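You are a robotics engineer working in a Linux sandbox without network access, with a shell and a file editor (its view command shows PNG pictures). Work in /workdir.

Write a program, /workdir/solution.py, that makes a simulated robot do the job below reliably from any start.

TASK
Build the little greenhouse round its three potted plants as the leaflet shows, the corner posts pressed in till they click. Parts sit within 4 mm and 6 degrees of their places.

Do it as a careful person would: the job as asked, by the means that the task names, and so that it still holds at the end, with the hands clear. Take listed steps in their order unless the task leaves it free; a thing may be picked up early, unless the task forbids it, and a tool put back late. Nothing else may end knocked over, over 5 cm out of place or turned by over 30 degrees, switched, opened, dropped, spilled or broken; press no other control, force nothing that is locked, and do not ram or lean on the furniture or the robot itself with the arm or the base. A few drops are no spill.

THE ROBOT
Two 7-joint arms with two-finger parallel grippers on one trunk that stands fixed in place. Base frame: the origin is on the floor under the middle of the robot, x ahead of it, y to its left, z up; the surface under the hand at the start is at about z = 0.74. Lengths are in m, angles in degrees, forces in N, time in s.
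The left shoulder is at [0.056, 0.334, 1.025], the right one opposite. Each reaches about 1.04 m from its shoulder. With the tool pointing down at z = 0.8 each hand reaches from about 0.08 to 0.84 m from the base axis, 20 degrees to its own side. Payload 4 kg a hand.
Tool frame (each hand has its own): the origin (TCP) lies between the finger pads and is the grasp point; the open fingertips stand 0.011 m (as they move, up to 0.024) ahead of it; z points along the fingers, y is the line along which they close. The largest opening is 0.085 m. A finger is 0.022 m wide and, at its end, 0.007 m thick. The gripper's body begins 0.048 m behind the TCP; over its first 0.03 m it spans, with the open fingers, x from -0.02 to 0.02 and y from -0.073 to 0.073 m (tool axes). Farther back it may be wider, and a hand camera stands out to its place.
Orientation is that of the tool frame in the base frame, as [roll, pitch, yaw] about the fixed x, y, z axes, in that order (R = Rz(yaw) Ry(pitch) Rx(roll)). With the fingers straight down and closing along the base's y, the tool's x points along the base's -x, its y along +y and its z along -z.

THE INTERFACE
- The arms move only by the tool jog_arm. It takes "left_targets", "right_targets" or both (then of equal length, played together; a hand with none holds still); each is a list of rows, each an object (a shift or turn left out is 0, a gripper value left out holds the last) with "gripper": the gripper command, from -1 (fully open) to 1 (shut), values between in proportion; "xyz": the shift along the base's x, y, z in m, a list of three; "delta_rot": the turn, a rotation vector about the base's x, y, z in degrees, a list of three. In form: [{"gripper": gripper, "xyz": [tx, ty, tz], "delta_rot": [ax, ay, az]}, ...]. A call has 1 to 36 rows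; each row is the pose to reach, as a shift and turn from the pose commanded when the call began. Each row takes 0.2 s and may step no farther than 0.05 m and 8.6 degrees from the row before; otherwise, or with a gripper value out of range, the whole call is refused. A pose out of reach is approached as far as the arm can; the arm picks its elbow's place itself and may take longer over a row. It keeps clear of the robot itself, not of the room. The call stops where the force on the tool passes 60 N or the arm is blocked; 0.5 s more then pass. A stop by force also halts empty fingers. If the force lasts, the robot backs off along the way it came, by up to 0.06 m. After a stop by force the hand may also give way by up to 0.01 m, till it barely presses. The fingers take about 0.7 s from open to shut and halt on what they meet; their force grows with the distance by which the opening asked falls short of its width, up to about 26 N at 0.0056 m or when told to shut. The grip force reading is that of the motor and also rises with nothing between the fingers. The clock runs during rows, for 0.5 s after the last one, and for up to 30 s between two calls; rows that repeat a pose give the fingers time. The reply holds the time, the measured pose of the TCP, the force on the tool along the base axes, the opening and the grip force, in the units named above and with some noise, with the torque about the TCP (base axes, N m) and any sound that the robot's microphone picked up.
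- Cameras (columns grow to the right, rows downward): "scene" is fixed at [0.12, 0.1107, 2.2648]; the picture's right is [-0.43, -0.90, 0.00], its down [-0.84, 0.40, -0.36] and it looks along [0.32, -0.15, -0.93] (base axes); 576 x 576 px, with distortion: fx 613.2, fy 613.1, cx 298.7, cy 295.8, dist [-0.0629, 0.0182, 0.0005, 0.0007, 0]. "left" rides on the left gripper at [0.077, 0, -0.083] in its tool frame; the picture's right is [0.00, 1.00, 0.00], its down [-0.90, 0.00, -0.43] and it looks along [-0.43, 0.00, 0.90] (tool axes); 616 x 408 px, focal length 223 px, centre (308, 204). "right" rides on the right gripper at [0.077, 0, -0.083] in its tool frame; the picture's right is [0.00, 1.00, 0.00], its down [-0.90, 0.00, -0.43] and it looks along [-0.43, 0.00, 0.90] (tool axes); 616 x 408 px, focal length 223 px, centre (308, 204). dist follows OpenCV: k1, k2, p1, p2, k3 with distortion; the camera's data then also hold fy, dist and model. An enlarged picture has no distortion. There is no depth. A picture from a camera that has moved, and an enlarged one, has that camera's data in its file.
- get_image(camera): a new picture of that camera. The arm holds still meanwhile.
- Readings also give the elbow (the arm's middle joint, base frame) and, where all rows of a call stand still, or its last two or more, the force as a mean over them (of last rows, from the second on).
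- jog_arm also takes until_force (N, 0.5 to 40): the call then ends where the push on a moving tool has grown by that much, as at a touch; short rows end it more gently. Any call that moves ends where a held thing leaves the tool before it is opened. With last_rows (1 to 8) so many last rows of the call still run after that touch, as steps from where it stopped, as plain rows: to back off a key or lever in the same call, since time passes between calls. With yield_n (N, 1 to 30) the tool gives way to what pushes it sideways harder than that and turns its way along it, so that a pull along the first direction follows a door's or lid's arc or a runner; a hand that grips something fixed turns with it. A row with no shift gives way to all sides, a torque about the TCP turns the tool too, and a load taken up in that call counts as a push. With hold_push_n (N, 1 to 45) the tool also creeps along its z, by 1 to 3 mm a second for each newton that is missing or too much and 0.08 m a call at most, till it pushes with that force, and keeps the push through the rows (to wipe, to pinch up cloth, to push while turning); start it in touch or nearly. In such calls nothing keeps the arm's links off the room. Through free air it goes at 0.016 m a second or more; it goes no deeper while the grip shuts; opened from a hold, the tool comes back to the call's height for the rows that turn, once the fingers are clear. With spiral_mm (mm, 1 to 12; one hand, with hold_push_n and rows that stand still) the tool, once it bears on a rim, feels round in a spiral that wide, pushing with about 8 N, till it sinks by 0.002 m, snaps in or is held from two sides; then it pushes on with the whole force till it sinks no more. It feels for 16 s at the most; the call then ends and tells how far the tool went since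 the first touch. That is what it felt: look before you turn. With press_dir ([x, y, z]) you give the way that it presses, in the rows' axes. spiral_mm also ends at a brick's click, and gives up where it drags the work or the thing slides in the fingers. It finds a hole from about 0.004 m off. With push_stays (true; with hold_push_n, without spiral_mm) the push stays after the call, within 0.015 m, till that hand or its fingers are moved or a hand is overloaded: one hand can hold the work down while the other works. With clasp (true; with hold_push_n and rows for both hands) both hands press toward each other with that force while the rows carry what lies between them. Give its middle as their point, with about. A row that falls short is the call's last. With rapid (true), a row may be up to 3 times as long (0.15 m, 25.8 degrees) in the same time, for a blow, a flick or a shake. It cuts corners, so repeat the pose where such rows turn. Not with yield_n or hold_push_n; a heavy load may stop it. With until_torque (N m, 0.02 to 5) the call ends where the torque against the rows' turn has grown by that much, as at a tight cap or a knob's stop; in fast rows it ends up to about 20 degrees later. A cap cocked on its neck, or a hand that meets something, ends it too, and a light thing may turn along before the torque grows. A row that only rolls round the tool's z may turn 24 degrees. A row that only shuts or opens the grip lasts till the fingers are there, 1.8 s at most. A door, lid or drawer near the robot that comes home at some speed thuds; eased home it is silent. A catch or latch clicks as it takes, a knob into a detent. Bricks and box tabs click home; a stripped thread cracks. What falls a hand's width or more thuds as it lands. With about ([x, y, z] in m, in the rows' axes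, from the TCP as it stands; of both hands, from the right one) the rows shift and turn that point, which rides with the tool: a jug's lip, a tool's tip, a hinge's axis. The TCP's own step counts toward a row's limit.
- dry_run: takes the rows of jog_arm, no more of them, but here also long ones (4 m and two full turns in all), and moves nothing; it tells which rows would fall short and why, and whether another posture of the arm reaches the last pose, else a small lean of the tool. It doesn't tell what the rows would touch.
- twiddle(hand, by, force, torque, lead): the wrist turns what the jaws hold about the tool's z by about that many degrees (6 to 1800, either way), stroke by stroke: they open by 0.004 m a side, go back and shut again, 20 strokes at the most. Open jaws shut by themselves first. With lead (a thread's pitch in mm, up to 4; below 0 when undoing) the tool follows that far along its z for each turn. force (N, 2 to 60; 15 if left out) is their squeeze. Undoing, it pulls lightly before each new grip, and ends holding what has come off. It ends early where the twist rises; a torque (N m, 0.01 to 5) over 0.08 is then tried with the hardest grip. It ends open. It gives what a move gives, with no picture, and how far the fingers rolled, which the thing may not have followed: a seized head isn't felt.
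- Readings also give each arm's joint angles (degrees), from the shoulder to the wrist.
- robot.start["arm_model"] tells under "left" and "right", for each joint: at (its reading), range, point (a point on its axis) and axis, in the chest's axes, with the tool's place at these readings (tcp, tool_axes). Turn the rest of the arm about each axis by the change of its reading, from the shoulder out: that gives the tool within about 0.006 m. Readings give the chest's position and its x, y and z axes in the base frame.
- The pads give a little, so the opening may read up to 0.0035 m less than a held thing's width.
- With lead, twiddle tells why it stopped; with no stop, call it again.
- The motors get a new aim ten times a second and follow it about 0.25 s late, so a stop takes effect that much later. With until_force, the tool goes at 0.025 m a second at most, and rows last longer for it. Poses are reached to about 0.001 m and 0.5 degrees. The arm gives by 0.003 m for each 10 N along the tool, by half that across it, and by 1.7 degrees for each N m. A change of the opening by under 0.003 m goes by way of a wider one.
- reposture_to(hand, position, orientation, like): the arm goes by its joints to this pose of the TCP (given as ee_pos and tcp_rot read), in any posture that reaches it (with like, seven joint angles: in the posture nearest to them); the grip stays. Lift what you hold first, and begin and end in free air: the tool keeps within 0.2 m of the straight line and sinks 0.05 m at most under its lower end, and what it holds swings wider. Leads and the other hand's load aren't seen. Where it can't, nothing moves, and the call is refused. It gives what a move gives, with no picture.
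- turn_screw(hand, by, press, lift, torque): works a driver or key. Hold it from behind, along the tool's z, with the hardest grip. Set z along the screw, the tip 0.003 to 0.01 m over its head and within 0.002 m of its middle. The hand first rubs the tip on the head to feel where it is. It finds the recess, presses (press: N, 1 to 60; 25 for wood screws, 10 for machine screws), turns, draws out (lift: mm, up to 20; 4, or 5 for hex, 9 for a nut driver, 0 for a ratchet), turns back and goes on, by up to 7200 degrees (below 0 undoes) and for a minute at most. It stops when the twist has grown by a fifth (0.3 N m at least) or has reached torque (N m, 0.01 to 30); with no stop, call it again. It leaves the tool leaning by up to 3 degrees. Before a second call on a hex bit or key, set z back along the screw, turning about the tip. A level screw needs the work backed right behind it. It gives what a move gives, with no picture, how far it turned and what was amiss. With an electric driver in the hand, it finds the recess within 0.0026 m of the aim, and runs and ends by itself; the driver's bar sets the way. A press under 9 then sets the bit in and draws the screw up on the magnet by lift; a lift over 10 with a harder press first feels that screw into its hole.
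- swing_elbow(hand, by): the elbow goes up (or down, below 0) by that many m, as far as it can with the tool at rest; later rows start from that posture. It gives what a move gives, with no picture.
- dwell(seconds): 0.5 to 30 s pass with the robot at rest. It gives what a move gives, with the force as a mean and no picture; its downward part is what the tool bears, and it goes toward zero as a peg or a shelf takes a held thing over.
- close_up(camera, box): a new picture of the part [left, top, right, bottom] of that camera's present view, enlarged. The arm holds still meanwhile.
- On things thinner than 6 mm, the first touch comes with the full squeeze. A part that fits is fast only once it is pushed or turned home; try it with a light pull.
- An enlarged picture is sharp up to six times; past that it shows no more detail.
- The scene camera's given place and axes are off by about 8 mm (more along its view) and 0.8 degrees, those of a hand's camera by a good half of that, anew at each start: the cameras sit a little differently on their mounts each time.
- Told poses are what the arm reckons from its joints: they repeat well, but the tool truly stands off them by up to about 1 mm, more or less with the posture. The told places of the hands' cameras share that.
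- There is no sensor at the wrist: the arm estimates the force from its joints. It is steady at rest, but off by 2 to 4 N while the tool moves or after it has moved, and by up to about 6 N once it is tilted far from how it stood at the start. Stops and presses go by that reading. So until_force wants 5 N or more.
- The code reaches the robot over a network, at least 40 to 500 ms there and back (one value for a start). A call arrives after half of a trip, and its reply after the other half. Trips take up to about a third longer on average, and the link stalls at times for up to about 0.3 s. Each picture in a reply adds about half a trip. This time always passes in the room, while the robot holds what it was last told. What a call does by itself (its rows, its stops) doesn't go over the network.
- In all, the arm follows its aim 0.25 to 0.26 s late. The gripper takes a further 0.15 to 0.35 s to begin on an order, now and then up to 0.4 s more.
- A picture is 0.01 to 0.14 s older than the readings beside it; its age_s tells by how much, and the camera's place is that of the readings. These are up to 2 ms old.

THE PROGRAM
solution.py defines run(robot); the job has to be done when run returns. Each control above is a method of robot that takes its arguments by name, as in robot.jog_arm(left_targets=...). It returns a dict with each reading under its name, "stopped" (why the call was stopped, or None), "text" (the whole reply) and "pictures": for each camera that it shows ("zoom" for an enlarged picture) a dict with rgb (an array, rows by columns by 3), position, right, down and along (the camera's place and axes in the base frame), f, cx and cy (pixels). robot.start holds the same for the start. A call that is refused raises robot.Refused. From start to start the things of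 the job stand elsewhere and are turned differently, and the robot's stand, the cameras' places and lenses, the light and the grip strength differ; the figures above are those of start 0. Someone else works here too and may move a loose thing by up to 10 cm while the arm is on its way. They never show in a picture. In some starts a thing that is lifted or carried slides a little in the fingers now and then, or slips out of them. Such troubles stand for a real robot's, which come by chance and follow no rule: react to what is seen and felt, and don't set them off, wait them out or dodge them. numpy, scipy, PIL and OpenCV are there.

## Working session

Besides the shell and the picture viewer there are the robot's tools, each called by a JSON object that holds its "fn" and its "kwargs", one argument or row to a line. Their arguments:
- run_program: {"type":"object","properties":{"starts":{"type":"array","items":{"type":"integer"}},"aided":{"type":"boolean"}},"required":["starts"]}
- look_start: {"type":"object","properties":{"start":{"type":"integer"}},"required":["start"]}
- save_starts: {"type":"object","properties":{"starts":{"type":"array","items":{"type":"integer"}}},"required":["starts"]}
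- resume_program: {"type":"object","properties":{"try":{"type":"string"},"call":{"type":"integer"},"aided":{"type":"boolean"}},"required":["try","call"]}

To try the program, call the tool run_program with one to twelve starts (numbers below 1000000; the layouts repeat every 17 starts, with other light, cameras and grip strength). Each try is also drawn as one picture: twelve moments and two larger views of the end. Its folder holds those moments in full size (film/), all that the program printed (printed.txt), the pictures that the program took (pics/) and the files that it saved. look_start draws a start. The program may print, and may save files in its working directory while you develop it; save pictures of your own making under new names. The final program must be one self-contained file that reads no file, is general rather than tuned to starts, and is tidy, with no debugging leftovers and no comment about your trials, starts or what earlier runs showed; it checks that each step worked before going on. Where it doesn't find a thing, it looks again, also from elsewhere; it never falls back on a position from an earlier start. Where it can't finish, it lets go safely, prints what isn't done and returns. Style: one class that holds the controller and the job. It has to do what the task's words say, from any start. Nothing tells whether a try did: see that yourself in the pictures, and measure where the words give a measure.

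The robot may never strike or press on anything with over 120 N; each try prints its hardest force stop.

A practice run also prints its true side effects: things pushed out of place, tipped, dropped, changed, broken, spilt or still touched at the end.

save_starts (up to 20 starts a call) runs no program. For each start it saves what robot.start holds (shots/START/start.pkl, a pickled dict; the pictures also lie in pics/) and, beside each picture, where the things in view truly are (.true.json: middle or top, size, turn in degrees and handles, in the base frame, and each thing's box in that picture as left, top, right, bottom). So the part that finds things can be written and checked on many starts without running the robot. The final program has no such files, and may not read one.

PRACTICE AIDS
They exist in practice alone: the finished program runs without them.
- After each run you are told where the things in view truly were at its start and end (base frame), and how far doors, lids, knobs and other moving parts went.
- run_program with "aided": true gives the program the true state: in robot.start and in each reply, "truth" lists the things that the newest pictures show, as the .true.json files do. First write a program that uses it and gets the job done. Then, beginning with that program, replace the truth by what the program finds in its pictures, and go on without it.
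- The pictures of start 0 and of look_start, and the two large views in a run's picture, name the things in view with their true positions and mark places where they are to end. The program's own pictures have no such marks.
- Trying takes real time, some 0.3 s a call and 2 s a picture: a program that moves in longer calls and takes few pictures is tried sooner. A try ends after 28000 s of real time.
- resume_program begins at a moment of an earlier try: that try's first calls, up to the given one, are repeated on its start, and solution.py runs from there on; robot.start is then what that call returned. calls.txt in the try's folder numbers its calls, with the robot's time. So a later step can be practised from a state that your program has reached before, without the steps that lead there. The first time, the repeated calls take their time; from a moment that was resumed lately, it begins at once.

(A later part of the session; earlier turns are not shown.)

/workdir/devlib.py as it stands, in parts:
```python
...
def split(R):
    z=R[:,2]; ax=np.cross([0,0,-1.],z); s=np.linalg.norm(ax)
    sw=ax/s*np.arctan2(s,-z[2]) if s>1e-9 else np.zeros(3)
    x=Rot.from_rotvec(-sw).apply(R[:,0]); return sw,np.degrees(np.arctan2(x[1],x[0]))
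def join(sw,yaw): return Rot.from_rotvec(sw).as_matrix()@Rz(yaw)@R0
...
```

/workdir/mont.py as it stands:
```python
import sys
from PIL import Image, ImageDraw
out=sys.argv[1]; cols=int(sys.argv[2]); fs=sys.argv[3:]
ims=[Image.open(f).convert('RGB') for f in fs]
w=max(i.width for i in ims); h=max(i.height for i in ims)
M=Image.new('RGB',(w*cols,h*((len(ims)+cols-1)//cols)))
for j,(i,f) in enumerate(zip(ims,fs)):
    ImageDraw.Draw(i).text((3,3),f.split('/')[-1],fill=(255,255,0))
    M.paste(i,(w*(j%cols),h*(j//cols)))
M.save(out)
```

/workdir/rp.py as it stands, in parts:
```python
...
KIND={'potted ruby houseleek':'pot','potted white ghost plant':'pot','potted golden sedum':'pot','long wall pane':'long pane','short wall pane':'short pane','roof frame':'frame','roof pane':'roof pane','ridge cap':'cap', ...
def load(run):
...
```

```bash
cd /workdir && cat src/c_vision.py && cat src/d_arms.py
```

```text
# ---------------------------------------------------------------- pictures

AREA = ((0.30, 0.88), (-0.60, 0.64))    # where things are sought: the ranges of x and y
CELL, LAYER = 2.5 * MM, 4 * MM          # the grid on which they are sought


def ramp(values, low, high):
    return np.clip((values - low) / (high - low), 0, 1)


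def colour_share(rgb, colour):
    """How surely (0 to 1) white-balanced pixels have a colour."""
    total = rgb.sum(axis=-1) + 12
    red, green, blue = (rgb[..., k] / total for k in range(3))
    if colour == "green":
        return ramp(green - red, 0.015, 0.06) * ramp(green - blue, 0.0, 0.03)
    if colour == "white":
        return ramp(red - blue, 0.125, 0.075) * ramp(green - red, 0.04, 0.015) * ramp(total, 140, 220)
    if colour == "slate":
        return ramp(red - blue, 0.10, 0.05) * ramp(green - red, 0.05, 0.025) * ramp(total, 100, 160)
    if colour == "clay":
        return ramp(red - 2 * green + blue, 0.07, 0.14) * ramp(red - green, 0.10, 0.16)
    return np.ones_like(total)


def project(view, points):
    local = carry(inverse(view.camera), points)
    return local[..., :2] / np.maximum(local[..., 2:], 0.01) * view.focal + view.centre


def in_picture(view, pixels, margin=3):
    height, width = view.image.shape[:2]
    return ((pixels > margin) & (pixels < (width - 1 - margin, height - 1 - margin))).all(axis=-1)


def sample(image, pixels):
    pixels = pixels.astype(np.float32)
    return cv2.remap(image, pixels[..., 0], pixels[..., 1], cv2.INTER_LINEAR, borderMode=cv2.BORDER_REPLICATE)


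def hidden(view, points, blockers):
    """Which points the camera's own gripper or one of the blockers (body, pose) hides."""
    result = np.zeros(len(points), bool)
    for body, place in [view.gripper] + list(blockers):
        back = inverse(place)
        result |= hides(body, carry(back, points), carry(back, view.camera[:3, 3]))
    return result


def edges_in_view(shape, place, view, blockers):
    """The model's visible edge points: pixel, normal (into the part), and how a nudge moves them."""
    eye = carry(inverse(place), view.camera[:3, 3])
    sight = unit(eye - shape.points)
    one, other = np.sum(shape.one * sight, axis=1), np.sum(shape.other * sight, axis=1)
    outline = (one * other < 0) & ~shape.hole
    wanted = np.where(shape.hole, one > 0.2, outline | ((one > 0) & (other > 0) & ~shape.rounded))
    wanted &= np.abs(np.sum(shape.tangents * sight, axis=1)) < 0.99
    wanted &= in_picture(view, project(view, carry(place, shape.points)))
    index = np.flatnonzero(wanted)
    outward = unit(shape.one[index] + shape.other[index])
    lifted = shape.points[index] + 0.15 * MM * outward + 0.3 * MM * sight[index]
    seen = ~hides(shape.body, lifted, eye) & ~hidden(view, carry(place, lifted), blockers)
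    index, outward = index[seen], outward[seen]
    points = shape.points[index]
    pixels = project(view, carry(place, points))
    along = unit(project(view, carry(place, points + 1e-5 * shape.tangents[index])) - pixels)
    normals = np.c_[-along[:, 1], along[:, 0]]
    slope = np.stack([np.sum((project(view, carry(place, points + 1e-5 * axis)) - pixels) * normals, axis=1)
                      for axis in np.eye(3)], axis=1) / 1e-5
    outward = np.where(shape.hole[index, None], shape.other[index], outward)
    sign = np.where(np.sum(slope * outward, axis=1) > 0, -1, 1)[:, None]
    normals, slope = normals * sign, slope * sign
    beyond = points + 0.6 * MM * outward
    free = (outline[index] & ~hides(shape.body, beyond, beyond - 0.3 * sight[index])) | shape.hole[index]
    return Record(points=points, pixels=pixels, normals=normals, outline=free, colour=shape.colour[index],
                  jacobian=np.c_[slope, np.cross(points, slope)])


def edge_profiles(view, edges, reach):
    """Edge strength across each edge point, at half-pixel steps from -reach to reach pixels."""
    steps = np.arange(-2 * reach - 4, 2 * reach + 5) / 2
    line = edges.pixels[:, None] + edges.normals[:, None] * steps[None, :, None]
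    along = edges.normals[:, None, ::-1] * (1, -1)
    rgb = sum(sample(view.image, line + k * along) for k in (-1.2, 0, 1.2)) / 3
    level = rgb[:, 4:-4].mean(axis=2) + 40
    contrast = np.linalg.norm(rgb[:, 5:-3] - rgb[:, 3:-5], axis=2) / level
    share = np.empty(rgb.shape[:2])
    for colour in np.unique(edges.colour):
        share[edges.colour == colour] = colour_share(rgb[edges.colour == colour], colour)
    inside, outside = np.maximum(share[:, 7:-1], share[:, 8:]), share[:, :-8]
    fitting = np.where(edges.outline[:, None], inside * (1 - 0.5 * outside), 0.6 * np.minimum(inside, outside))
    return contrast, fitting


def search_pose(shape, place, views, sigma, blockers):
    """The nudge, within about 2.5 sigma, that puts the most model edges on picture edges."""
    tables = []
    for view in views:
        edges = edges_in_view(shape, place, view, blockers)
        if len(edges.points):
            reach = int(np.clip(2.5 * np.percentile(np.linalg.norm(edges.jacobian * sigma, axis=1), 90), 4, 70))
            contrast, fitting = edge_profiles(view, edges, reach)
            peak = contrast / np.maximum(maximum_filter1d(contrast, 7, axis=1), 1e-6)
            strength = np.pad(contrast / (contrast + 0.05) * peak ** 2 * fitting, ((0, 0), (1, 1)))
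            stride = 1 + len(edges.points) // 300
            tables.append((edges.jacobian[::stride].astype(np.float32), strength[::stride], reach))
    if not tables:
        return place
    random = np.random.default_rng(0)
    best, scale = np.zeros((1, 6)), 1.2
    while True:
        trials = best[random.integers(len(best), size=1500)] + random.normal(size=(1500, 6)) * sigma * scale
        trials = np.vstack([best, trials]).astype(np.float32)
        score, widest = -0.5 * np.sum((trials / sigma) ** 2, axis=1), 0
        for jacobian, strength, reach in tables:
            width = reach * scale / 8
            widest = max(widest, width)
            blurred = maximum_filter1d(strength, 2 * int(2 * width) + 1, axis=1)
            blurred = cv2.GaussianBlur(blurred, (0, 0), sigmaX=max(width, 0.7), sigmaY=1e-3)
            column = np.clip((2 * (trials @ jacobian.T + reach) + 1.5).astype(np.int32), 0, strength.shape[1] - 1)
            score += blurred.ravel()[column + np.arange(len(strength)) * strength.shape[1]].sum(axis=1)
        best = trials[np.argsort(-score)[:30]]
        if widest < 0.2:
            return nudge(place, best[0].astype(float))
        scale *= 0.55


def match_edges(shape, place, view, blockers, reach):
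    """The visible edge points with the offset (pixels) and weight of the nearest fitting picture edge."""
    edges = edges_in_view(shape, place, view, blockers)
    if not len(edges.points):
        edges.offset = edges.weight = np.zeros(0)
        return edges
    contrast, fitting = edge_profiles(view, edges, reach)
    steps = np.arange(-2 * reach + 1, 2 * reach) / 2
    before, middle, after = contrast[:, :-2], contrast[:, 1:-1], contrast[:, 2:]
    strength = middle / (middle + 0.05) * fitting[:, 1:-1] * ((middle >= before) & (middle > after) & (middle > 0.02))
    pick = np.arange(len(middle)), np.argmax(strength * np.exp(-(steps / reach) ** 2), axis=1)
    bend = np.minimum(before[pick] - 2 * middle[pick] + after[pick], -1e-6)
    edges.offset = steps[pick[1]] + np.clip(0.25 * (before[pick] - after[pick]) / bend, -0.25, 0.25)
    edges.weight = strength[pick]
    return edges


def fit_pose(shape, guess, views, sigma, blockers=(), search=True):
    """Fits a model to pictures. Gives its pose, the share of its outline found, and the uncertainty."""
    place = search_pose(shape, guess, views, sigma, blockers) if search else guess
    for reach in (4, 3, 2, 2):
        matches = [match_edges(shape, place, view, blockers, reach) for view in views]
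        jacobian, found, weight, outline = (np.concatenate([getattr(m, key) for m in matches])
                                            for key in ("jacobian", "offset", "weight", "outline"))
        step, drift = np.zeros(6), offset(guess, place)
        for _ in range(4):
            trust = weight / (1 + ((found - jacobian @ step) / (0.3 * reach)) ** 2) ** 2
            information = jacobian.T @ (jacobian * trust[:, None]) + np.diag(sigma ** -2.0)
            step = np.linalg.solve(information, jacobian.T @ (trust * found) - drift / sigma ** 2)
        place = nudge(place, step)
    hit = (np.abs(found - jacobian @ step) < 1.2) & (weight > 0.1)
    facing = unit(jacobian[outline, :3]) ** 2
    each_way = (hit[outline] @ facing + 1) / (facing.sum(axis=0) + 2)
    return Record(pose=place, quality=min(hit[outline].sum() / max(outline.sum(), 20), 1.3 * each_way.min()),
                  doubt=np.sqrt(np.diag(np.linalg.inv(information))), matches=matches)


def cover(view, shape, place):
    """Marks the pixels that a model takes up as no longer clear."""
    for corners in shape.solids:
        outline = cv2.convexHull(np.rint(project(view, carry(place, corners))).astype(np.int32))
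        cv2.fillConvexPoly(view.clear, outline, 0)


def colour_at(views, colour):
    """A function that gives the views' mean share of a colour at points (rows by columns by 3)."""
    shares = [np.dstack([colour_share(v.image, colour) * v.clear, v.clear]).astype(np.float32) for v in views]

    def share(points):
        total = sum(sample(image, pixels) * in_picture(view, pixels)[..., None]
                    for view, image in zip(views, shares) for pixels in [project(view, points)])
        return total[..., 0] / np.maximum(total[..., 1], 1)
    return share


def probes(shape, resting):
    """Points in a model's solids, and points just beside them as seen from above."""
    random = np.random.default_rng(0)
    cloud = shape.points[random.integers(len(shape.points), size=4000)] + random.normal(size=(4000, 3)) * 4 * MM
    depth, up = distance(shape.solid, cloud), resting[2, :3]
    beside = ~hides(shape.solid, cloud - up, cloud + up)

    def scattered(points, count=40):
        chosen = [points[0]]
        gaps = np.full(len(points), np.inf)
        while len(chosen) < count:
            gaps = np.minimum(gaps, np.linalg.norm(points - chosen[-1], axis=1))
            chosen.append(points[gaps.argmax()])
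        return np.array(chosen)
    return (scattered(cloud[(depth < -0.9 * MM) & (depth > -3 * MM)]),
            scattered(cloud[beside & (depth > 6 * MM) & (depth < 9 * MM)]))


def propose(shape, rests, share, count):
    """The poses where a colour best fills the model and not its rim. rests holds (pose, yaws) pairs."""
    margin = int(0.16 / CELL)
    xs, ys = (np.arange(low - margin * CELL, high + margin * CELL, CELL) for low, high in AREA)
    grid = np.dstack(np.meshgrid(xs, ys, indexing="ij"))
    rows, columns = len(xs) - 2 * margin, len(ys) - 2 * margin
    layers, proposals = {}, []

    def layer(level):
        if level not in layers:
            points = np.dstack([grid, np.full(grid.shape[:2], level * LAYER)])
            layers[level] = cv2.GaussianBlur(share(points).astype(np.float32), (0, 0), 0.7)
        return layers[level]

    for resting, yaws in rests:
        best, best_yaw = np.full((rows, columns), -np.inf, np.float32), np.zeros((rows, columns))
        inside, outside = probes(shape, resting)
        for yaw in yaws:
            score = np.zeros((rows, columns), np.float32)
            for points, add in ((inside, np.add), (outside, np.subtract)):
                cells = np.rint(carry(turn("z", yaw) @ resting, points) / (CELL, CELL, LAYER)).astype(int)
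                for i, j, level in cells + (margin, margin, 0):
                    add(score, layer(level)[i:i + rows, j:j + columns], out=score)
            best_yaw[score > best] = yaw
            np.maximum(best, score, out=best)
        for _ in range(count):
            i, j = np.unravel_index(best.argmax(), best.shape)
            place = shift(xs[i + margin], ys[j + margin]) @ turn("z", best_yaw[i, j]) @ resting
            proposals.append((best[i, j] / len(inside), place))
            best[max(i - 7, 0):i + 8, max(j - 7, 0):j + 8] = -np.inf
    least = max(0.08, 0.3 * max(score for score, _ in proposals))
    return [place for score, place in proposals if score > least]

# ---------------------------------------------------------------- arms

DOWN = pose(rotation=np.diag([1.0, -1.0, -1.0]))    # fingers down, camera on the far side


def upright_tool(position, yaw=0.0, lean=0.0):
    """A tool pose; with lean above 0 the fingers point toward the camera's side."""
    return pose(position) @ turn("z", yaw) @ DOWN @ turn("y", lean)


def swing_and_yaw(tool):
    """Splits an orientation into a yaw about the vertical and the swing away from it."""
    axis = np.cross(-UP, tool[:3, 2])
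    swing = unit(axis) * np.arctan2(np.linalg.norm(axis), -tool[2, 2])
    return swing, heading(pose(rotation=spin(-swing)) @ tool)


def path(start, end, stride, yaw=None):
    """Poses from start to end, a row apart. The hand never rolls through camera-toward-the-robot."""
    (swing, start_yaw), (end_swing, end_yaw) = swing_and_yaw(start), swing_and_yaw(end)
    if yaw is not None:
        start_yaw += 360 * round((yaw - start_yaw) / 360)
    if abs((end_yaw - start_yaw + 180) % 360 - 180) < 30 and yaw is None:
        end_yaw = start_yaw + (end_yaw - start_yaw + 180) % 360 - 180
    angle = np.linalg.norm(end_swing - swing) / DEG + abs(end_yaw - start_yaw)
    count = int(max(1, np.ceil(np.linalg.norm(end[:3, 3] - start[:3, 3]) / stride), np.ceil(angle / 8.4)))
    return [pose(start[:3, 3] + (end - start)[:3, 3] * t, spin(swing + (end_swing - swing) * t))
            @ turn("z", start_yaw + (end_yaw - start_yaw) * t) @ DOWN for t in np.arange(1, count + 1) / count]


def make_arm(start, hand):
    model, chest = start["arm_model"][hand], pose(start["chest position"], np.array(start["chest axes"]).T)
    points = carry(chest, model["point"])
    tool = chest @ pose(model["tcp"], Rotation.from_matrix(np.array(model["tool_axes"]).T).as_matrix())
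    return Record(at=np.radians(model["at"]), limits=np.radians(model["range"]), points=points, tool=tool,
                  axes=unit(np.array(model["axis"]) @ chest[:3, :3].T), way=np.sign(model["axis"][0][2]),
                  lengths=np.linalg.norm(np.diff([points[1], points[3], points[5], tool[:3, 3]], axis=0), axis=1))


def forward(arm, joints):
    """The tool's pose, the joints' places and the Jacobian at these joint angles."""
    chain, points, axes = pose(), [], []
    for point, axis, angle in zip(arm.points, arm.axes, joints - arm.at):
        points.append(carry(chain, point))
        axes.append(chain[:3, :3] @ axis)
        rotation = spin(axis * angle)
        chain = chain @ pose(point - rotation @ point, rotation)
    tool, points, axes = chain @ arm.tool, np.array(points), np.array(axes)
    return tool, points, np.vstack([np.cross(axes, tool[:3, 3] - points).T, axes.T])


def follow(arm, joints, target):
    """The joints after a jog to a near pose (least joint motion), the joints' places, and the miss."""
    for _ in range(4):
        tool, points, jacobian = forward(arm, joints)
        error = np.r_[(target - tool)[:3, 3], rotvec(target[:3, :3] @ tool[:3, :3].T)]
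        joints = joints + jacobian.T @ np.linalg.solve(jacobian @ jacobian.T + 1e-4 * np.eye(6), error)
        joints = np.clip(joints, *arm.limits.T)
    return joints, points, np.linalg.norm(error * (1, 1, 1, 0.1, 0.1, 0.1))


def elbow_up(arm, tool):
    """Joint angles (degrees) that reach a pose with the elbow straight up, and the wrist's place."""
    upper, lower, hand = arm.lengths
    wrist = tool[:3, 3] - hand * tool[:3, 2]
    line = wrist - arm.points[1]
    span = np.clip(np.linalg.norm(line), upper - lower + MM, upper + lower - 1e-6)
    azimuth = np.arctan2(line[1], line[0])
    rise = np.arctan2(line[2], np.hypot(*line[:2])) + np.arccos((upper ** 2 + span ** 2 - lower ** 2) / (2 * upper * span))
    bend = np.pi - np.arccos((upper ** 2 + lower ** 2 - span ** 2) / (2 * upper * lower))
    forearm = spin(UP * azimuth) @ (np.cos(rise - bend), 0, np.sin(rise - bend))
    elbow_axis, wrist_axis = spin(UP * azimuth)[:, 1], unit(np.cross(forearm, tool[:3, 2]))

    def angle(first, second, about):
        return np.arctan2(np.cross(first, second) @ about, first @ second)
    return np.degrees([arm.way * azimuth, np.pi / 2 - rise, 0, bend, -arm.way * angle(elbow_axis, wrist_axis, forearm),
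                       angle(forearm, tool[:3, 2], wrist_axis),
                       -arm.way * angle(wrist_axis, -tool[:3, 1], tool[:3, 2])]), wrist


def strain(arm, tool):
    """How awkward a pose is for the arm: 0 when easy, above about 10 when out of the question."""
    joints, wrist = elbow_up(arm, tool)
    stretch = np.linalg.norm(wrist - arm.points[1]) - arm.lengths[:2].sum()
    excess = np.array([(stretch + 0.035) / 0.008, (joints[3] - 130) / 3.5, (abs(joints[4]) - 90) / 20,
                       (24 - joints[5]) / 6, (joints[5] - 100) / 4, (abs(joints[6]) - 135) / 9,
                       (WALL + 0.13 - wrist[1]) / 0.012])
    return np.sum(np.maximum(excess, 0) ** 2)
```

```bash
cd /workdir && cat src/e_job.py && cat devtail.py && cat rp.py && cat t3.py
```

```text
# ---------------------------------------------------------------- the job

WALL = -0.63                       # nothing of the robot goes farther to the right than this
PARKED = {"left": upright_tool((0.33, 0.55, 1.08)), "right": upright_tool((0.33, -0.42, 1.08))}
STATIONS = [("left", 0.47, 0.42), ("left", 0.60, 0.15), ("right", 0.60, -0.36), ("right", 0.49, -0.11)]
DETOURS = [(0, 0), (0.07, 0.06), (0.0, -0.06)]          # shifts of the stations, to look from elsewhere
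WOOD, SLATE = np.array([135.0, 116.0, 83.0]), np.array([121.0, 124.0, 129.0])
HOVER = shift(z=-0.1)              # from a grip to where the hand looks at the part
HOPELESS = 40                      # the cost from which a way of doing something is not tried


class Setback(Exception):
    """A step did not work out; the message says how."""


class Greenhouse:
    def __init__(self, robot):
        self.robot = robot
        self.reading = robot.start
        self.shapes = make_shapes()
        self.table = 0.74
        self.seats = leaflet()
        self.parts = []
        self.base = None
        self.surveys = 0
        self.sounds = ""
        self.hands = {}
        for name in ("left", "right"):
            picture, tool = robot.start["pictures"][name], self.tool(name)
            axes = Rotation.from_matrix(np.c_[picture["right"], picture["down"], picture["along"]]).as_matrix()
            height, width = picture["rgb"].shape[:2]
            self.hands[name] = Record(arm=make_arm(robot.start, name), goal=tool, gap=0.085, load=None, hold=None,
                                      mount=inverse(tool) @ pose(picture["position"], axes), gain=np.ones(3),
                                      focal=picture["f"], centre=np.array([picture["cx"], picture["cy"]]),
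                                      size=np.array([width, height]))

    # ------------------------------------------------------------ moving

    def tool(self, hand):
        angles = self.reading[hand + "_tcp_rot"]
        return pose(self.reading[hand + "_ee_pos"], Rotation.from_euler("xyz", angles, degrees=True).as_matrix())

    def joints(self, hand):
        return np.radians(self.reading[hand + "_joint angles"])

    def gap(self, hand):
        return self.reading[hand + "_finger_gap"]

    def jog(self, hand, rows, gap=None, **options):
        """Plays poses as rows, with the fingers going to the gap. Says whether the call was stopped."""
        state = self.hands[hand]
        state.gap = state.gap if gap is None else gap
        while rows:
            far = [np.linalg.norm(offset(state.goal, row)[3:]) > 160 * DEG for row in rows[:36]]
            count = far.index(True) if True in far else len(far)
            targets = [{"xyz": (row - state.goal)[:3, 3].tolist(), "gripper": float(1 - 2 * state.gap / 0.085),
                        "delta_rot": (rotvec(row[:3, :3] @ state.goal[:3, :3].T) / DEG).tolist()} for row in rows[:count]]
            self.reading = self.robot.jog_arm(**{hand + "_targets": targets}, **options)
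            self.sounds += "".join(line for line in self.reading["text"].splitlines() if line.startswith("heard"))
            state.goal, rows = rows[count - 1], rows[count:]
            if self.reading["stopped"] or "out of reach" in self.reading["text"]:
                state.goal = self.tool(hand)
                return True
        return False

    def move(self, hand, *targets, gap=None, stride=0.045, **options):
        """Goes through poses in straight lines, pausing at each corner."""
        rows, start = [], self.hands[hand].goal
        for target in targets:
            rows += rows[-1:] + path(start, target, stride)
            start = target
        return self.jog(hand, rows, gap, **options)

    def hand_points(self, hand):
        """Points on the gripper and its load, in the tool frame."""
        state = self.hands[hand]
        points = skin(gripper_solids(max(self.gap(hand), state.gap)))
        if state.load:
            points = np.vstack([points, carry(state.hold, self.shapes[state.load.kind].corners)])
        return points

    def skyline(self, start, end, without=None):
        """The height of the tallest thing near the way between two places."""
        way = np.linspace(start[:2, 3], end[:2, 3], 12)
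        tops = [self.table + (0.08 if len(self.parts) > len(self.seats) else 0.14)]
        for part in self.parts:
            corners = carry(part.pose, self.shapes[part.kind].corners)
            if part is not without and np.linalg.norm(corners[:, None, :2] - way, axis=2).min() < 0.14:
                tops.append(corners[:, 2].max())
        return max(tops)

    def rehearse(self, hand, rows):
        """Whether the arm would follow these rows with its elbow up and off the wall, and end at ease."""
        joints = self.joints(hand)
        for row in rows:
            joints, points, miss = follow(self.hands[hand].arm, joints, row)
            if miss > 2 * MM or points[3, 1] < WALL + 0.12 or points[3, 2] < 1.08 or abs(joints[6]) > 170 * DEG:
                return False, False
        return True, abs(joints[2]) < 45 * DEG and 12 * DEG < joints[5] < 112 * DEG and abs(joints[6]) < 160 * DEG

    def make_room(self, hand, target):
        """Parks the other arm if it is near this one's way."""
        other, side = ("left", 1) if hand == "right" else ("right", -1)

        def sideways(*tools):
            return [side * carry(tool, (0, 0, -back))[1] for tool in tools for back in (0, 0.31)]
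        there = self.hands[other].goal
        if min(sideways(there)) - max(sideways(target, self.hands[hand].goal)) < 0.26:
            if target is not PARKED[hand] and not close(there, PARKED[other], 0.01, 5):
                self.travel(other, PARKED[other])

    def travel(self, hand, target, gap=None):
        """Goes to a pose through free air, over everything on the way, with the other arm well clear."""
        self.make_room(hand, target)
        state = self.hands[hand]
        start, points = state.goal, self.hand_points(hand)
        roll = state.arm.way * self.joints(hand)[6] / DEG
        hang = max(-(points @ row[2, :3]).min() for row in [start] + path(start, target, 1.0, roll))
        height = self.skyline(start, target, state.load) + 0.02 + hang
        up, over = (shift(z=max(0, height - place[2, 3])) @ place for place in (start, target))
        rising = path(start, up, 0.04) if up[2, 3] > start[2, 3] + MM else []
        sinking = path(over, target, 0.04) if over[2, 3] > target[2, 3] + MM else []
        rows = rising + rising[-1:] + path(up, over, 0.048, roll) + [over] * bool(sinking) + sinking
        if not all(self.rehearse(hand, rows)):
            side = np.sign(PARKED[hand][1, 3])
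            between = upright_tool((0.5, side * np.clip(side * (start + target)[1, 3] / 2, 0.12, 0.33), 0),
                                   swing_and_yaw(target)[1], 5)
            between[2, 3] = max(self.skyline(between, target, state.load) + 0.02 + hang, height) + 0.07
            there = rising + rising[-1:] + path(up, between, 0.048, roll)
            onward = path(between, over, 0.048) + [over] * bool(sinking) + sinking
            rows = there + onward
            if not all(self.rehearse(hand, rows)):
                if self.jog(hand, there if self.rehearse(hand, there)[0] else rising) or self.reposture(hand, between):
                    raise Setback(f"the {hand} arm was stopped on its way")
                rows = onward
        if self.jog(hand, rows, gap):
            raise Setback(f"the {hand} arm was stopped on its way")

    def reposture(self, hand, target):
        state = self.hands[hand]
        try:
            self.reading = self.robot.reposture_to(
                hand=hand, position=target[:3, 3].tolist(), like=elbow_up(state.arm, target)[0].tolist(),
                orientation=Rotation.from_matrix(target[:3, :3]).as_euler("xyz", degrees=True).tolist())
        except self.robot.Refused:
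            return True
        state.goal = self.tool(hand) if self.reading["stopped"] else target
        return bool(self.reading["stopped"])

    # ------------------------------------------------------------ looking

    def look(self, hand, points, margin=0.015):
        """An enlarged picture from a hand's camera that shows these points."""
        state, tool = self.hands[hand], self.tool(hand)
        view = Record(hand=hand, tool=tool, camera=tool @ state.mount, focal=state.focal, centre=state.centre,
                      gap=self.gap(hand), gripper=(bulk(gripper_solids(self.gap(hand))[:7]), tool))
        rim = np.concatenate([points + margin * way for way in np.vstack([np.eye(3), -np.eye(3)])])
        pixels = np.clip(project(view, rim), 0, state.size)
        low, high = pixels.min(axis=0), pixels.max(axis=0)
        half = state.size / 2 * np.clip(((high - low) / state.size).max(), 1 / 6, 1)
        middle = np.clip((low + high) / 2, half, state.size - half)
        box = np.rint(np.r_[middle - half, middle + half]).astype(int).tolist()
        picture = self.robot.close_up(camera=hand, box=box)["pictures"]["zoom"]
        view.focal, view.centre, view.rgb = picture["f"], np.array([picture["cx"], picture["cy"]]), picture["rgb"]
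        return self.develop(view)

    def develop(self, view):
        """Brings a picture up to date with its camera's calibration and white balance."""
        state = self.hands[view.hand]
        view.camera = view.tool @ state.mount
        view.image = cv2.GaussianBlur((view.rgb * state.gain).astype(np.float32), (0, 0), 0.7)
        view.clear = np.ones(view.rgb.shape[:2], np.uint8)
        for corners in gripper_solids(view.gap)[:7]:
            outline = project(view, carry(view.tool, np.array(corners) * MM))
            cv2.fillConvexPoly(view.clear, cv2.convexHull(outline.astype(np.int32)), 0)
        return view

    def look_at(self, hand, part, margin=0.015):
        return self.look(hand, carry(part.pose, self.shapes[part.kind].corners), margin)

    def view_from(self, hand, point, yaw, lean, away):
        """Brings the camera to face a point, with the hand turned about so, as far as the arm allows."""
        options = []
        for turned, leaned in product(range(-120, 121, 15), range(0, 51, 5)):
            tool = upright_tool((0, 0, 0), turned, leaned)
            tool = pose(point - carry(tool @ self.hands[hand].mount, (0, 0, away))) @ tool
            options.append((3 * strain(self.hands[hand].arm, tool) + ((turned - yaw) / 20) ** 2
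                            + ((leaned - lean) / 8) ** 2, tool))
        self.travel(hand, min(options, key=lambda option: option[0])[1], gap=0.085)

    def overviews(self):
        """Pictures of the whole table, each time from other places than the last."""
        dx, dy = DETOURS[self.surveys % len(DETOURS)]
        self.surveys += 1
        views, tool = [], upright_tool((0, 0, 0), 0, 28)
        for hand, x, y in STATIONS:
            camera = np.array([x + dx, y + dy, self.table + 0.42])
            self.travel(hand, pose(camera - (tool @ self.hands[hand].mount)[:3, 3]) @ tool, gap=0.085)
            views.append(self.look(hand, np.array([(0.33, y + dy, self.table), (0.84, y + dy, self.table + 0.09)]), 0))
        return views

    def balance(self, views, points, reference):
        """Sets each camera's white balance so that the median colour at these points becomes the reference."""
        for hand, state in self.hands.items():
            colours = [sample(view.rgb, pixels[None])[0][in_picture(view, pixels)]
                       for view in views if view.hand == hand for pixels in [project(view, points)]]
            state.gain = reference / np.maximum(np.median(np.vstack(colours), axis=0), 1)
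        for view in views:
            self.develop(view)

    def calibrate(self):
        """Solves for both cameras' mounts and the base's pose from pictures of the base."""
        views, names, shape = [], list(self.hands), self.shapes["base"]
        for hand, inward in (("right", 1), ("left", -1)):
            for yaw, lean in ((90 * inward, 45), (45 * inward, 5), (0, 25), (-60 * inward, 30)):
                self.view_from(hand, self.base.pose[:3, 3], yaw, lean, 0.25)
                views.append(self.look_at(hand, self.base, 0.025))
        self.balance(views, carry(self.base.pose, np.array(block(range(-80, 81, 10), (-45, 45), [0])) * MM), SLATE)
        sightings = []
        for view in views:
            fit = fit_pose(shape, self.base.pose, [view], spread(7, 7, 10, 0.6, 0.6, 1.5))
            if fit.quality > 0.5:
                found = fit.matches[0]
                good = (found.weight > 0.1) & (np.abs(found.offset) < 1.2)
                sightings.append((view, found.points[good], project(view, carry(fit.pose, found.points[good]))))
        if any(sum(view.hand == name for view, _, _ in sightings) < 3 for name in names):
            raise Setback("the cameras could not be calibrated on the base")
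        sigma = np.r_[np.tile(spread(8, 8, 12, 1, 1, 1), 2), spread(20, 20, 10, 0.05, 0.05, 5)]

        def misses(steps):
            steps = steps.reshape(3, 6)
            parts = [steps.ravel() / sigma]
            for view, points, pixels in sightings:
                camera = view.tool @ nudge(self.hands[view.hand].mount, steps[names.index(view.hand)])
                trial = Record(camera=camera, focal=view.focal, centre=view.centre)
                parts.append((project(trial, carry(nudge(self.base.pose, steps[2]), points)) - pixels).ravel()
                             * 3 / np.sqrt(len(points)))
            return np.concatenate(parts)
        steps = least_squares(misses, np.zeros(18), x_scale=sigma).x.reshape(3, 6)
        for name, step in zip(names, steps):
            self.hands[name].mount = nudge(self.hands[name].mount, step)
        self.base.pose = nudge(self.base.pose, steps[2])
        self.table = self.base.pose[2, 3] - 0.022

    # ------------------------------------------------------------ finding

    def bodies(self, *without):
        return [(self.shapes[part.kind].body, part.pose) for part in self.parts
                if not any(part is other for other in without)]

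    def fit(self, part, guess, views, sigma):
        """Fits a part's model near a guess; a pot's turn about its own axis cannot be seen and is kept."""
        sigma = sigma * (1, 1, 1, 1, 1, 0.01 if part.kind == "pot" else 1)
        return fit_pose(self.shapes[part.kind], guess, views, sigma, self.bodies(part))

    def seek(self, kind, views, count, hints=()):
        """Finds up to so many further parts of a kind. Hints are poses to try besides."""
        shape, fits, found = self.shapes[kind], [], []
        share = colour_at(views, shape.colour[0])
        rests = [(shift(z=self.table + height * MM - carry(turned, shape.corners)[:, 2].min()) @ turned, yaws)
                 for turned, height, yaws in KINDS[kind].rests]
        for guess in [*propose(shape, rests, share, count + 2), *hints]:
            sigma = own_axes(guess, spread(4, 4, 5, 2, 2, 10 if kind in ("pot", "post") else 3))
            fit = self.fit(Record(kind=kind), guess, views, sigma)
            inside, outside = (share(carry(fit.pose, points)[None]).mean() for points in probes(shape, guess))
            if fit.quality > 0.3 and inside - outside > 0.12:
                fits.append((fit.quality ** 2 * (inside - outside), fit.pose))
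        for _, place in sorted(fits, key=lambda fit: -fit[0]):
            overlap = max([(distance(body, carry(inverse(there) @ place, shape.points)) < -0.5 * MM).mean()
                           for body, there in self.bodies()], default=0)
            twin = any(np.linalg.norm(carry(place, shape.points).mean(axis=0) - carry(other.pose, shape.points).mean(axis=0))
                       < 0.03 for other in found)
            if len(found) < count and overlap < 0.05 and not twin:
                found.append(Record(kind=kind, pose=place, placed=False, plant=None))
                self.parts.append(found[-1])
        return found

    def find_base(self):
        """Finds the base and calibrates the cameras on it. Gives the pictures of the table."""
        self.parts = []
        views = self.overviews()
        self.balance(views, np.array(block(np.linspace(0.45, 0.8, 20), np.linspace(-0.5, 0.5, 50), [self.table])), WOOD)
        if not self.seek("base", views, 1):
            raise Setback("the base was not found")
        self.base = self.parts[0]
        self.base.pose = pose(self.base.pose[:3, 3]) @ turn("z", heading(self.base.pose) % 180 - 180)
        self.calibrate()
        self.base.placed = True
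        return views

    def survey(self):
        """Finds all parts that are still loose."""
        views = self.overviews() if self.base and self.base.placed else self.find_base()
        last_seen, self.parts = self.parts, [part for part in self.parts if part.placed]
        for view in views:
            self.develop(view)
        for kind in KINDS:
            seats = [seat for seat in self.seats if seat.kind == kind and not seat.part]
            hints = [part.pose for part in last_seen if part.kind == kind and not part.placed]
            found = self.seek(kind, views, len(seats), hints) if seats else []
            if kind == "pot":
                self.name_plants(found, [seat.plant for seat in seats], views)
            for view, part in product(views, self.parts):
                if part.kind == kind != "base":
                    cover(view, self.shapes[kind], part.pose)

    def name_plants(self, pots, names, views):
        """Tells the pots apart by the colour of their plants."""
        crown = np.array(lathe([(3, 56), (6, 55), (9, 53), (11, 52)], count=12)) * MM
        for pot in pots:
            pixels = [project(view, carry(pot.pose, crown)) for view in views]
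            colours = np.vstack([sample(view.image, at[None])[0][in_picture(view, at) & (sample(view.clear, at[None])[0] > 0)]
                                 for view, at in zip(views, pixels)])
            pot.shade = colours.sum(axis=0) / max(colours.sum(), 1)
        order = min(permutations(names, len(pots)),
                    key=lambda order: sum(np.sum((pot.shade - PLANTS[name]) ** 2) for pot, name in zip(pots, order)))
        for pot, name in zip(pots, order):
            pot.plant = name


# ---- dev
import pickle,time
class Rec:
    def __init__(s,robot): s._r=robot; s.start=robot.start; s.Refused=robot.Refused; s.log=[]; s.t0=time.time()
    def __getattr__(s,name):
        def call(**kw):
            try: r=getattr(s._r,name)(**kw)
            except s.Refused as e: s.log.append((name,kw,str(e))); print('  REFUSED',name,e); raise
            s.log.append((name,kw,{**r,'pictures':{k:{a:b for a,b in p.items() if a!='rgb'} for k,p in r['pictures'].items()}}))
            x=[l for l in r['text'].split('\n') if not l.startswith(('left_','right_','chest','time_s')) and 'joints allow' not in l] if name!='close_up' else []
            if x or name=='reposture_to': print(f'  #{len(s.log)} t={r.get("time_s")}',name,x)
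            return r
        return call
    def save(s): pickle.dump((s.start,s.log),open('log.pkl','wb')); print('real time',round(time.time()-s.t0),'wall',time.time())
def run(robot):
    robot=Rec(robot)
    try:
        g=Greenhouse(robot)
        g.survey()
        for p in g.parts: print(p.kind,p.plant,(p.pose[:3,3]*1000).round(1),Rotation.from_matrix(p.pose[:3,:3]).as_euler('xyz',degrees=True).round(1),getattr(p,'shade',np.zeros(1)).round(2))
        B=g.base.pose[:3,3]
        g.travel('left',upright_tool((B[0]+.05,B[1]+.03,1.0),0,62))
        g.look('left',B+np.array([[0.22,0.25,0],[.4,-0.25,.22]]))
    finally: robot.save()
# replay helpers (dev only)
import glob,pickle,time,json,sys,re
exec(''.join(open(f).read() for f in sorted(glob.glob('/workdir/src/*.py'))))
np.set_printoptions(precision=3,suppress=True,linewidth=200)
KIND={'potted ruby houseleek':'pot','potted white ghost plant':'pot','potted golden sedum':'pot','long wall pane':'long pane','short wall pane':'short pane','roof frame':'frame','roof pane':'roof pane','ridge cap':'cap','corner post':'post','slate base':'base'}
def load(run):
    d=f'/workdir/runs/{run}'; start,log=pickle.load(open(d+'/log.pkl','rb'))[:2]
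    g=Greenhouse(Record(start=start)); files=sorted(glob.glob(d+'/pics/*_zoom.png')); views=[]; truth=[]
    for i,(n,k,r) in enumerate(log):
        if not isinstance(r,dict): continue
        truth+=[r.get('truth') or []]
        if n=='close_up':
            f=files.pop(0); h=k['camera']
            if h=='scene': continue
            P=r['pictures']['zoom']; tool=g.tool(h)
            views.append(Record(hand=h,tool=tool,gap=g.gap(h),focal=P['f'],centre=np.array([P['cx'],P['cy']]),rgb=cv2.imread(f)[:,:,::-1].copy(),call=i+1,file=f,truth=r.get('truth'),gripper=(bulk(gripper_solids(g.gap(h))[:7]),tool)))
        elif 'left_ee_pos' in r: g.reading=r
    return g,[g.develop(v) for v in views],log
def things(start,log):
    """first sighting of every thing"""
    out=[]
    for T in [start.get('truth') or []]+[r.get('truth') or [] for n,k,r in log if isinstance(r,dict)]:
        if isinstance(T,dict): T=[t for x in T.values() for t in x]
        for t in T:
            if t['name'] in KIND and not any(o['name']==t['name'] and np.linalg.norm(np.subtract(o['centre'],t['centre']))<.01 for o in out): out.append(t)
    return out
def draw(v,items,blockers=(),k=2):
    im=cv2.resize(np.clip(v.image,0,255).astype('u1')[:,:,::-1].copy(),None,fx=k,fy=k)
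    for sh,T in items:
        m=match_edges(sh,T,v,blockers,2)
        for u,o,w,ol in zip(m.pixels,m.offset,m.weight,m.outline):
            c=((0,255,0) if ol else (255,255,0)) if w>.1 and abs(o)<1.2 else ((0,0,255) if ol else (255,0,255))
            p=((u+.5)*k-.5).round().astype(int).tolist()
            if k<2: im[p[1],p[0]]=c
            else: cv2.circle(im,tuple(p),1,c,-1)
    return im
def tile(ims,cols,fn,scale=1):
    while len(ims)%cols: ims=ims+[ims[0]*0]
    im=np.vstack([np.hstack(ims[i:i+cols]) for i in range(0,len(ims),cols)]); cv2.imwrite(fn,cv2.resize(im,None,fx=scale,fy=scale,interpolation=cv2.INTER_AREA))
def show(T): return f"{(T[:3,3]*1000).round(1)} rpy {Rotation.from_matrix(T[:3,:3]).as_euler('xyz',degrees=True).round(2)}"
# offline survey with a replayed robot
from rp import *
import rp
s=sys.argv[1]
g,V,log=load(s)
O=V[:4]; C=V[5:13]
it=iter(C)
g.overviews=lambda:O; g.view_from=lambda *a:None; g.look_at=lambda *a:g.develop(next(it))
t=time.time(); g.survey(); print(time.time()-t)
for p in g.parts: print(p.kind,p.plant,show(p.pose),getattr(p,'shade',''))
```

```bash
cd /workdir; ls runs; ls runs/007_start0 runs/007_start0/pics; ls v | head -80
```

```text
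002_start4
003_start4
004_start4
005_start4
006_start0
006_start1
006_start10
006_start11
006_start12
006_start2
006_start3
006_start5
006_start6
006_start7
006_start8
006_start9
007_start0
007_start1
007_start10
007_start12
007_start13
007_start14
007_start15
007_start16
007_start2
007_start4
007_start8
007_start9
runs/007_start0:
calls.txt
film
film.png
log.pkl
pics
printed.txt
solution.py

runs/007_start0/pics:
000_left.json
000_left.png
000_right.json
000_right.png
000_scene.json
000_scene.png
004_zoom.json
004_zoom.png
006_zoom.json
006_zoom.png
010_zoom.json
010_zoom.png
012_zoom.json
012_zoom.png
019_zoom.json
019_zoom.png
022_zoom.json
022_zoom.png
024_zoom.json
024_zoom.png
029_zoom.json
029_zoom.png
033_zoom.json
033_zoom.png
036_zoom.json
036_zoom.png
038_zoom.json
038_zoom.png
041_zoom.json
041_zoom.png
046_zoom.json
046_zoom.png
Lbase0.png
Lbase1.png
Lbase2.png
Lbase3.png
Lbase4.png
Lbase5.png
Lbase6.png
Rbase0.png
Rbase1.png
Rbase2.png
Rbase3.png
Rbase4.png
Rbase5.png
Rbase6.png
a.png
b.png
leaf.png
m0.png
m1.png
m2.png
ov.png
sh.png
```

View /workdir/start0/pics/000_scene.png

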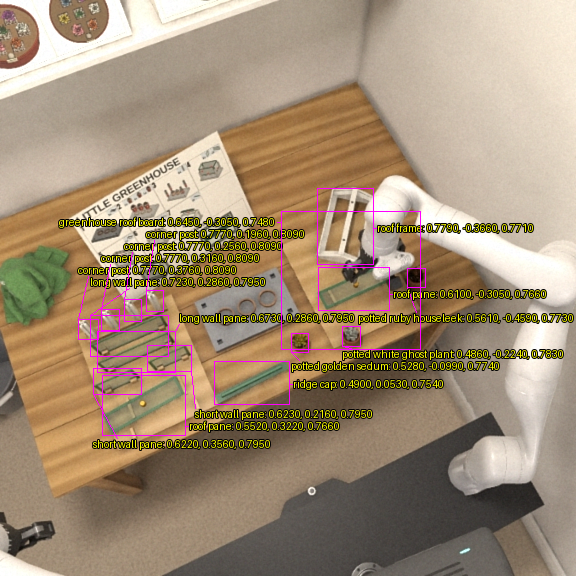

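```bash
cd /workdir && cat > lay.py <<'E'
import json,glob,pickle,numpy as np
from rp import KIND
def layout(s):
    out=[]
    for f in sorted(glob.glob(f'shots/{s}/pics/*.true.json')):
        J=json.load(open(f))
        J=J if isinstance(J,list) else J.get('things',J)
        for t in J:
            if not any(o['name']==t['name'] and np.linalg.norm(np.subtract(o['centre'],t['centre']))<.01 for o in out): out.append(t)
    return out
if __name__=='__main__':
    for s in range(17):
        L=layout(s)
        print(s,' | '.join(f"{t['name'].replace('potted ','').replace(' wall pane','').replace('corner ','').split()[-1] if 'roof pane'!=t['name'] else 'rp'} {int(t['centre'][0]*1000)},{int(t['centre'][1]*1000)},{int(t['centre'][2]*1000)}" for t in sorted(L,key=lambda t:t['name']) if t['name'] in KIND))
    print(json.dumps(layout(0))[:1500])
E
python3 lay.py
```

```text
0 post 777,376,809 | post 777,316,809 | post 777,256,809 | post 777,196,809 | long 673,286,795 | long 723,286,795 | sedum 528,-99,774 | houseleek 561,-459,773 | plant 486,-224,783 | cap 490,53,754 | frame 779,-366,771 | rp 552,322,766 | rp 610,-305,766 | short 622,356,795 | short 623,216,795
1 post 733,370,809 | post 733,310,809 | post 733,250,809 | post 733,190,809 | long 629,280,795 | long 679,280,795 | sedum 530,-454,774 | houseleek 475,-277,782 | plant 460,-128,762 | cap 452,280,765 | frame 694,-282,771 | rp 515,280,766 | rp 448,-466,756 | short 579,350,795 | short 579,210,795
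2 post 685,379,809 | post 682,319,809 | post 679,259,809 | post 676,199,809 | long 576,294,795 | long 626,292,795 | sedum 382,-300,783 | houseleek 362,-147,773 | plant 446,-96,774 | cap 349,127,754 | frame 686,-388,770 | rp 450,337,764 | rp 510,-305,766 | short 530,367,795 | short 523,227,795
3 post 733,470,809 | post 733,410,809 | post 733,350,809 | post 733,290,809 | long 629,380,795 | long 679,380,795 | sedum 443,-183,783 | houseleek 525,-358,773 | plant 480,29,774 | cap 451,312,765 | frame 734,-276,771 | rp 515,380,766 | rp 560,-205,766 | short 579,450,795 | short 579,310,795
4 post 733,370,809 | post 733,310,809 | post 733,250,809 | post 733,190,809 | long 629,280,795 | long 679,280,795 | sedum 474,-94,774 | houseleek 443,-279,782 | plant 474,0,774 | cap 452,280,765 | frame 672,-366,771 | rp 515,280,766 | rp 560,-305,766 | short 579,350,795 | short 579,210,795
5 post 683,470,809 | post 683,410,809 | post 683,350,809 | post 683,290,809 | long 579,380,795 | long 629,380,795 | sedum 416,95,774 | houseleek 395,-315,782 | plant 707,84,774 | cap 402,380,765 | frame 635,-205,771 | rp 465,380,766 | rp 514,-348,759 | short 529,450,795 | short 529,310,795
6 post 735,475,809 | post 733,415,809 | post 730,355,809 | post 728,295,809 | long 628,389,795 | long 678,387,795 | sedum 473,135,774 | houseleek 445,-296,782 | plant 457,5,774 | cap 451,395,765 | frame 734,-283,771 | rp 514,393,766 | rp 560,-205,766 | short 580,461,795 | short 575,321,795
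7 post 733,370,809 | post 733,310,809 | post 733,250,809 | post 733,190,809 | long 629,280,795 | long 679,280,795 | sedum 462,-86,774 | houseleek 434,-336,782 | plant 694,-202,783 | cap 452,280,765 | frame 744,-375,771 | rp 515,280,766 | rp 567,-254,765 | short 579,350,795 | short 579,210,795
8 post 783,370,809 | post 783,310,809 | post 783,250,809 | post 783,190,809 | long 679,280,795 | long 729,280,795 | sedum 526,-233,783 | houseleek 502,-345,782 | plant 506,-27,774 | cap 468,259,754 | frame 735,-305,771 | rp 545,230,765 | rp 610,-305,766 | short 629,350,795 | short 629,210,795
9 post 733,370,809 | post 732,310,809 | post 731,250,809 | post 729,190,809 | long 627,282,795 | long 677,281,795 | sedum 436,-301,783 | houseleek 478,-119,773 | plant 471,-391,783 | cap 516,387,759 | frame 704,-314,771 | rp 461,44,749 | rp 560,-305,766 | short 579,353,795 | short 576,213,795
10 post 733,470,809 | post 733,410,809 | post 733,350,809 | post 733,290,809 | long 629,380,795 | long 679,380,795 | sedum 659,-141,783 | houseleek 485,-389,762 | plant 759,-13,774 | cap 422,253,751 | frame 752,-281,771 | rp 515,380,766 | rp 499,-190,758 | short 579,450,795 | short 579,310,795
11 post 683,470,809 | post 683,410,809 | post 683,350,809 | post 683,290,809 | long 579,380,795 | long 629,380,795 | sedum 385,-234,783 | houseleek 431,-379,762 | plant 429,24,774 | cap 402,380,765 | frame 626,-263,771 | rp 465,380,766 | rp 510,-205,766 | short 529,450,795 | short 529,310,795
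12 post 783,370,809 | post 783,310,809 | post 783,250,809 | post 783,190,809 | long 679,280,795 | long 729,280,795 | sedum 576,-489,762 | houseleek 460,-173,773 | plant 520,-302,783 | cap 464,348,754 | frame 747,-362,771 | rp 565,280,766 | rp 610,-305,766 | short 629,350,795 | short 629,210,795 | base 675,-15,756
13 post 683,420,809 | post 683,360,809 | post 683,300,809 | post 683,240,809 | long 579,330,795 | long 629,330,795 | sedum 493,-408,774 | houseleek 395,-374,782 | plant 425,-68,774 | cap 403,106,754 | frame 635,-255,771 | rp 465,330,766 | rp 441,-236,758 | short 529,400,795 | short 529,260,795
14 post 733,520,809 | post 733,460,809 | post 733,400,809 | post 733,340,809 | long 629,430,795 | long 679,430,795 | sedum 483,74,774 | houseleek 465,-379,773 | plant 449,205,774 | cap 452,430,765 | frame 758,-207,771 | rp 515,430,766 | rp 516,-76,764 | short 579,500,795 | short 579,360,795
15 post 783,470,809 | post 783,410,809 | post 783,350,809 | post 783,290,809 | long 679,380,795 | long 729,380,795 | sedum 541,-289,783 | houseleek 524,-389,773 | plant 464,127,774 | cap 502,380,765 | frame 735,-205,771 | rp 565,380,766 | rp 619,-278,766 | short 629,450,795 | short 629,310,795
16 post 783,470,809 | post 783,410,809 | post 783,350,809 | post 783,290,809 | long 679,380,795 | long 729,380,795 | sedum 493,0,774 | houseleek 539,-323,782 | plant 509,76,774 | cap 502,380,765 | frame 773,-233,771 | rp 565,380,766 | rp 610,-205,766 | short 629,450,795 | short 629,310,795
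[{"name": "potted ruby houseleek", "centre": [0.561, -0.459, 0.773], "size": [0.046, 0.046, 0.066], "yaw": -71.0, "tilt": 0, "foot_top_z": [0.74, 0.806]}, {"name": "potted white ghost plant", "centre": [0.486, -0.224, 0.783], "size": [0.046, 0.046, 0.067], "yaw": -126.0, "tilt": 0, "foot_top_z": [0.749, 0.816]}, {"name": "potted golden sedum", "centre": [0.528, -0.099, 0.774], "size": [0.046, 0.046, 0.068], "yaw": -64.0, "tilt": 0, "foot_top_z": [0.74, 0.808], "box": [0, 234, 22, 259]}, {"name": "long wall pane", "centre": [0.673, 0.286, 0.795], "size": [0.189, 0.003, 0.093], "yaw": -90.0, "tilt": 1, "foot_top_z": [0.749, 0.842], "box": [198, 289, 229, 323]}, {"name": "long wall pane", "centre": [0.723, 0.286, 0.795], "size": [0.189, 0.003, 0.093], "yaw": -90.0, "tilt": 1, "foot_top_z": [0.749, 0.842], "box": [180, 303, 234, 338]}, {"name": "short wall pane", "centre": [0.622, 0.356, 0.795], "size": [0.099, 0.003, 0.093], "yaw": -90.0, "tilt": 1, "foot_top_z": [0.749, 0.842], "box": [206, 274, 238, 306]}, {"name": "short wall pane", "centre": [0.623, 0.216, 0.795], "size": [0.099, 0.003, 0.093], "yaw": -90.0, "tilt": 1, "foot_top_z": [0.749, 0.842], "box": [109, 274, 164, 307]}, {"name": "roof frame", "centre": [0.779, -0.366, 0.771], "size": [0.218, 0.128, 0.044], "yaw": -38.0, "tilt": 0, "foot_top_z": [0.749, 0.793]}, {"name": "roof pane", "centre": [0.552, 0.322, 0.766], "size": [0.203, 0.054, 0.018], "yaw": -85.0, "tilt": 0, "foot_top_z": [0.757, 0.775], "box": [147, 239,
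```

```bash
cd /workdir && python3 mont.py v/a.png 2 runs/007_start10/pics/00[3-9]_zoom.png runs/007_start10/pics/01[0-5]_zoom.png; cat runs/007_start10/calls.txt | cut -c1-150 | head -50; ls runs/007_start10/pics
```

```text
1 4.9 s jog_arm
2 7.1 s jog_arm
3 7.4 s close_up
4 12.1 s jog_arm
5 13.5 s jog_arm
6 15.9 s jog_arm
7 16.1 s close_up
8 18.4 s jog_arm
9 18.6 s close_up
10 20.9 s jog_arm
11 21.1 s close_up
12 25.8 s jog_arm
13 31.0 s jog_arm
14 31.2 s close_up
15 34.9 s jog_arm
16 35.2 s close_up
17 38.5 s jog_arm
18 38.8 s close_up
19 41.7 s jog_arm
20 41.9 s close_up
21 46.6 s jog_arm
22 52.2 s jog_arm
23 52.4 s close_up
24 56.4 s jog_arm
25 56.6 s close_up
26 59.9 s jog_arm
27 60.2 s close_up
28 64.1 s jog_arm
29 64.4 s close_up
30 78.7 s jog_arm
31 80.1 s reposture_to
32 82.5 s jog_arm
33 82.8 s close_up
000_left.json
000_left.png
000_right.json
000_right.png
000_scene.json
000_scene.png
004_zoom.json
004_zoom.png
009_zoom.json
009_zoom.png
011_zoom.json
011_zoom.png
014_zoom.json
014_zoom.png
019_zoom.json
019_zoom.png
021_zoom.json
021_zoom.png
024_zoom.json
024_zoom.png
026_zoom.json
026_zoom.png
031_zoom.json
031_zoom.png
033_zoom.json
033_zoom.png
036_zoom.json
036_zoom.png
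038_zoom.json
038_zoom.png
043_zoom.json
043_zoom.png
```

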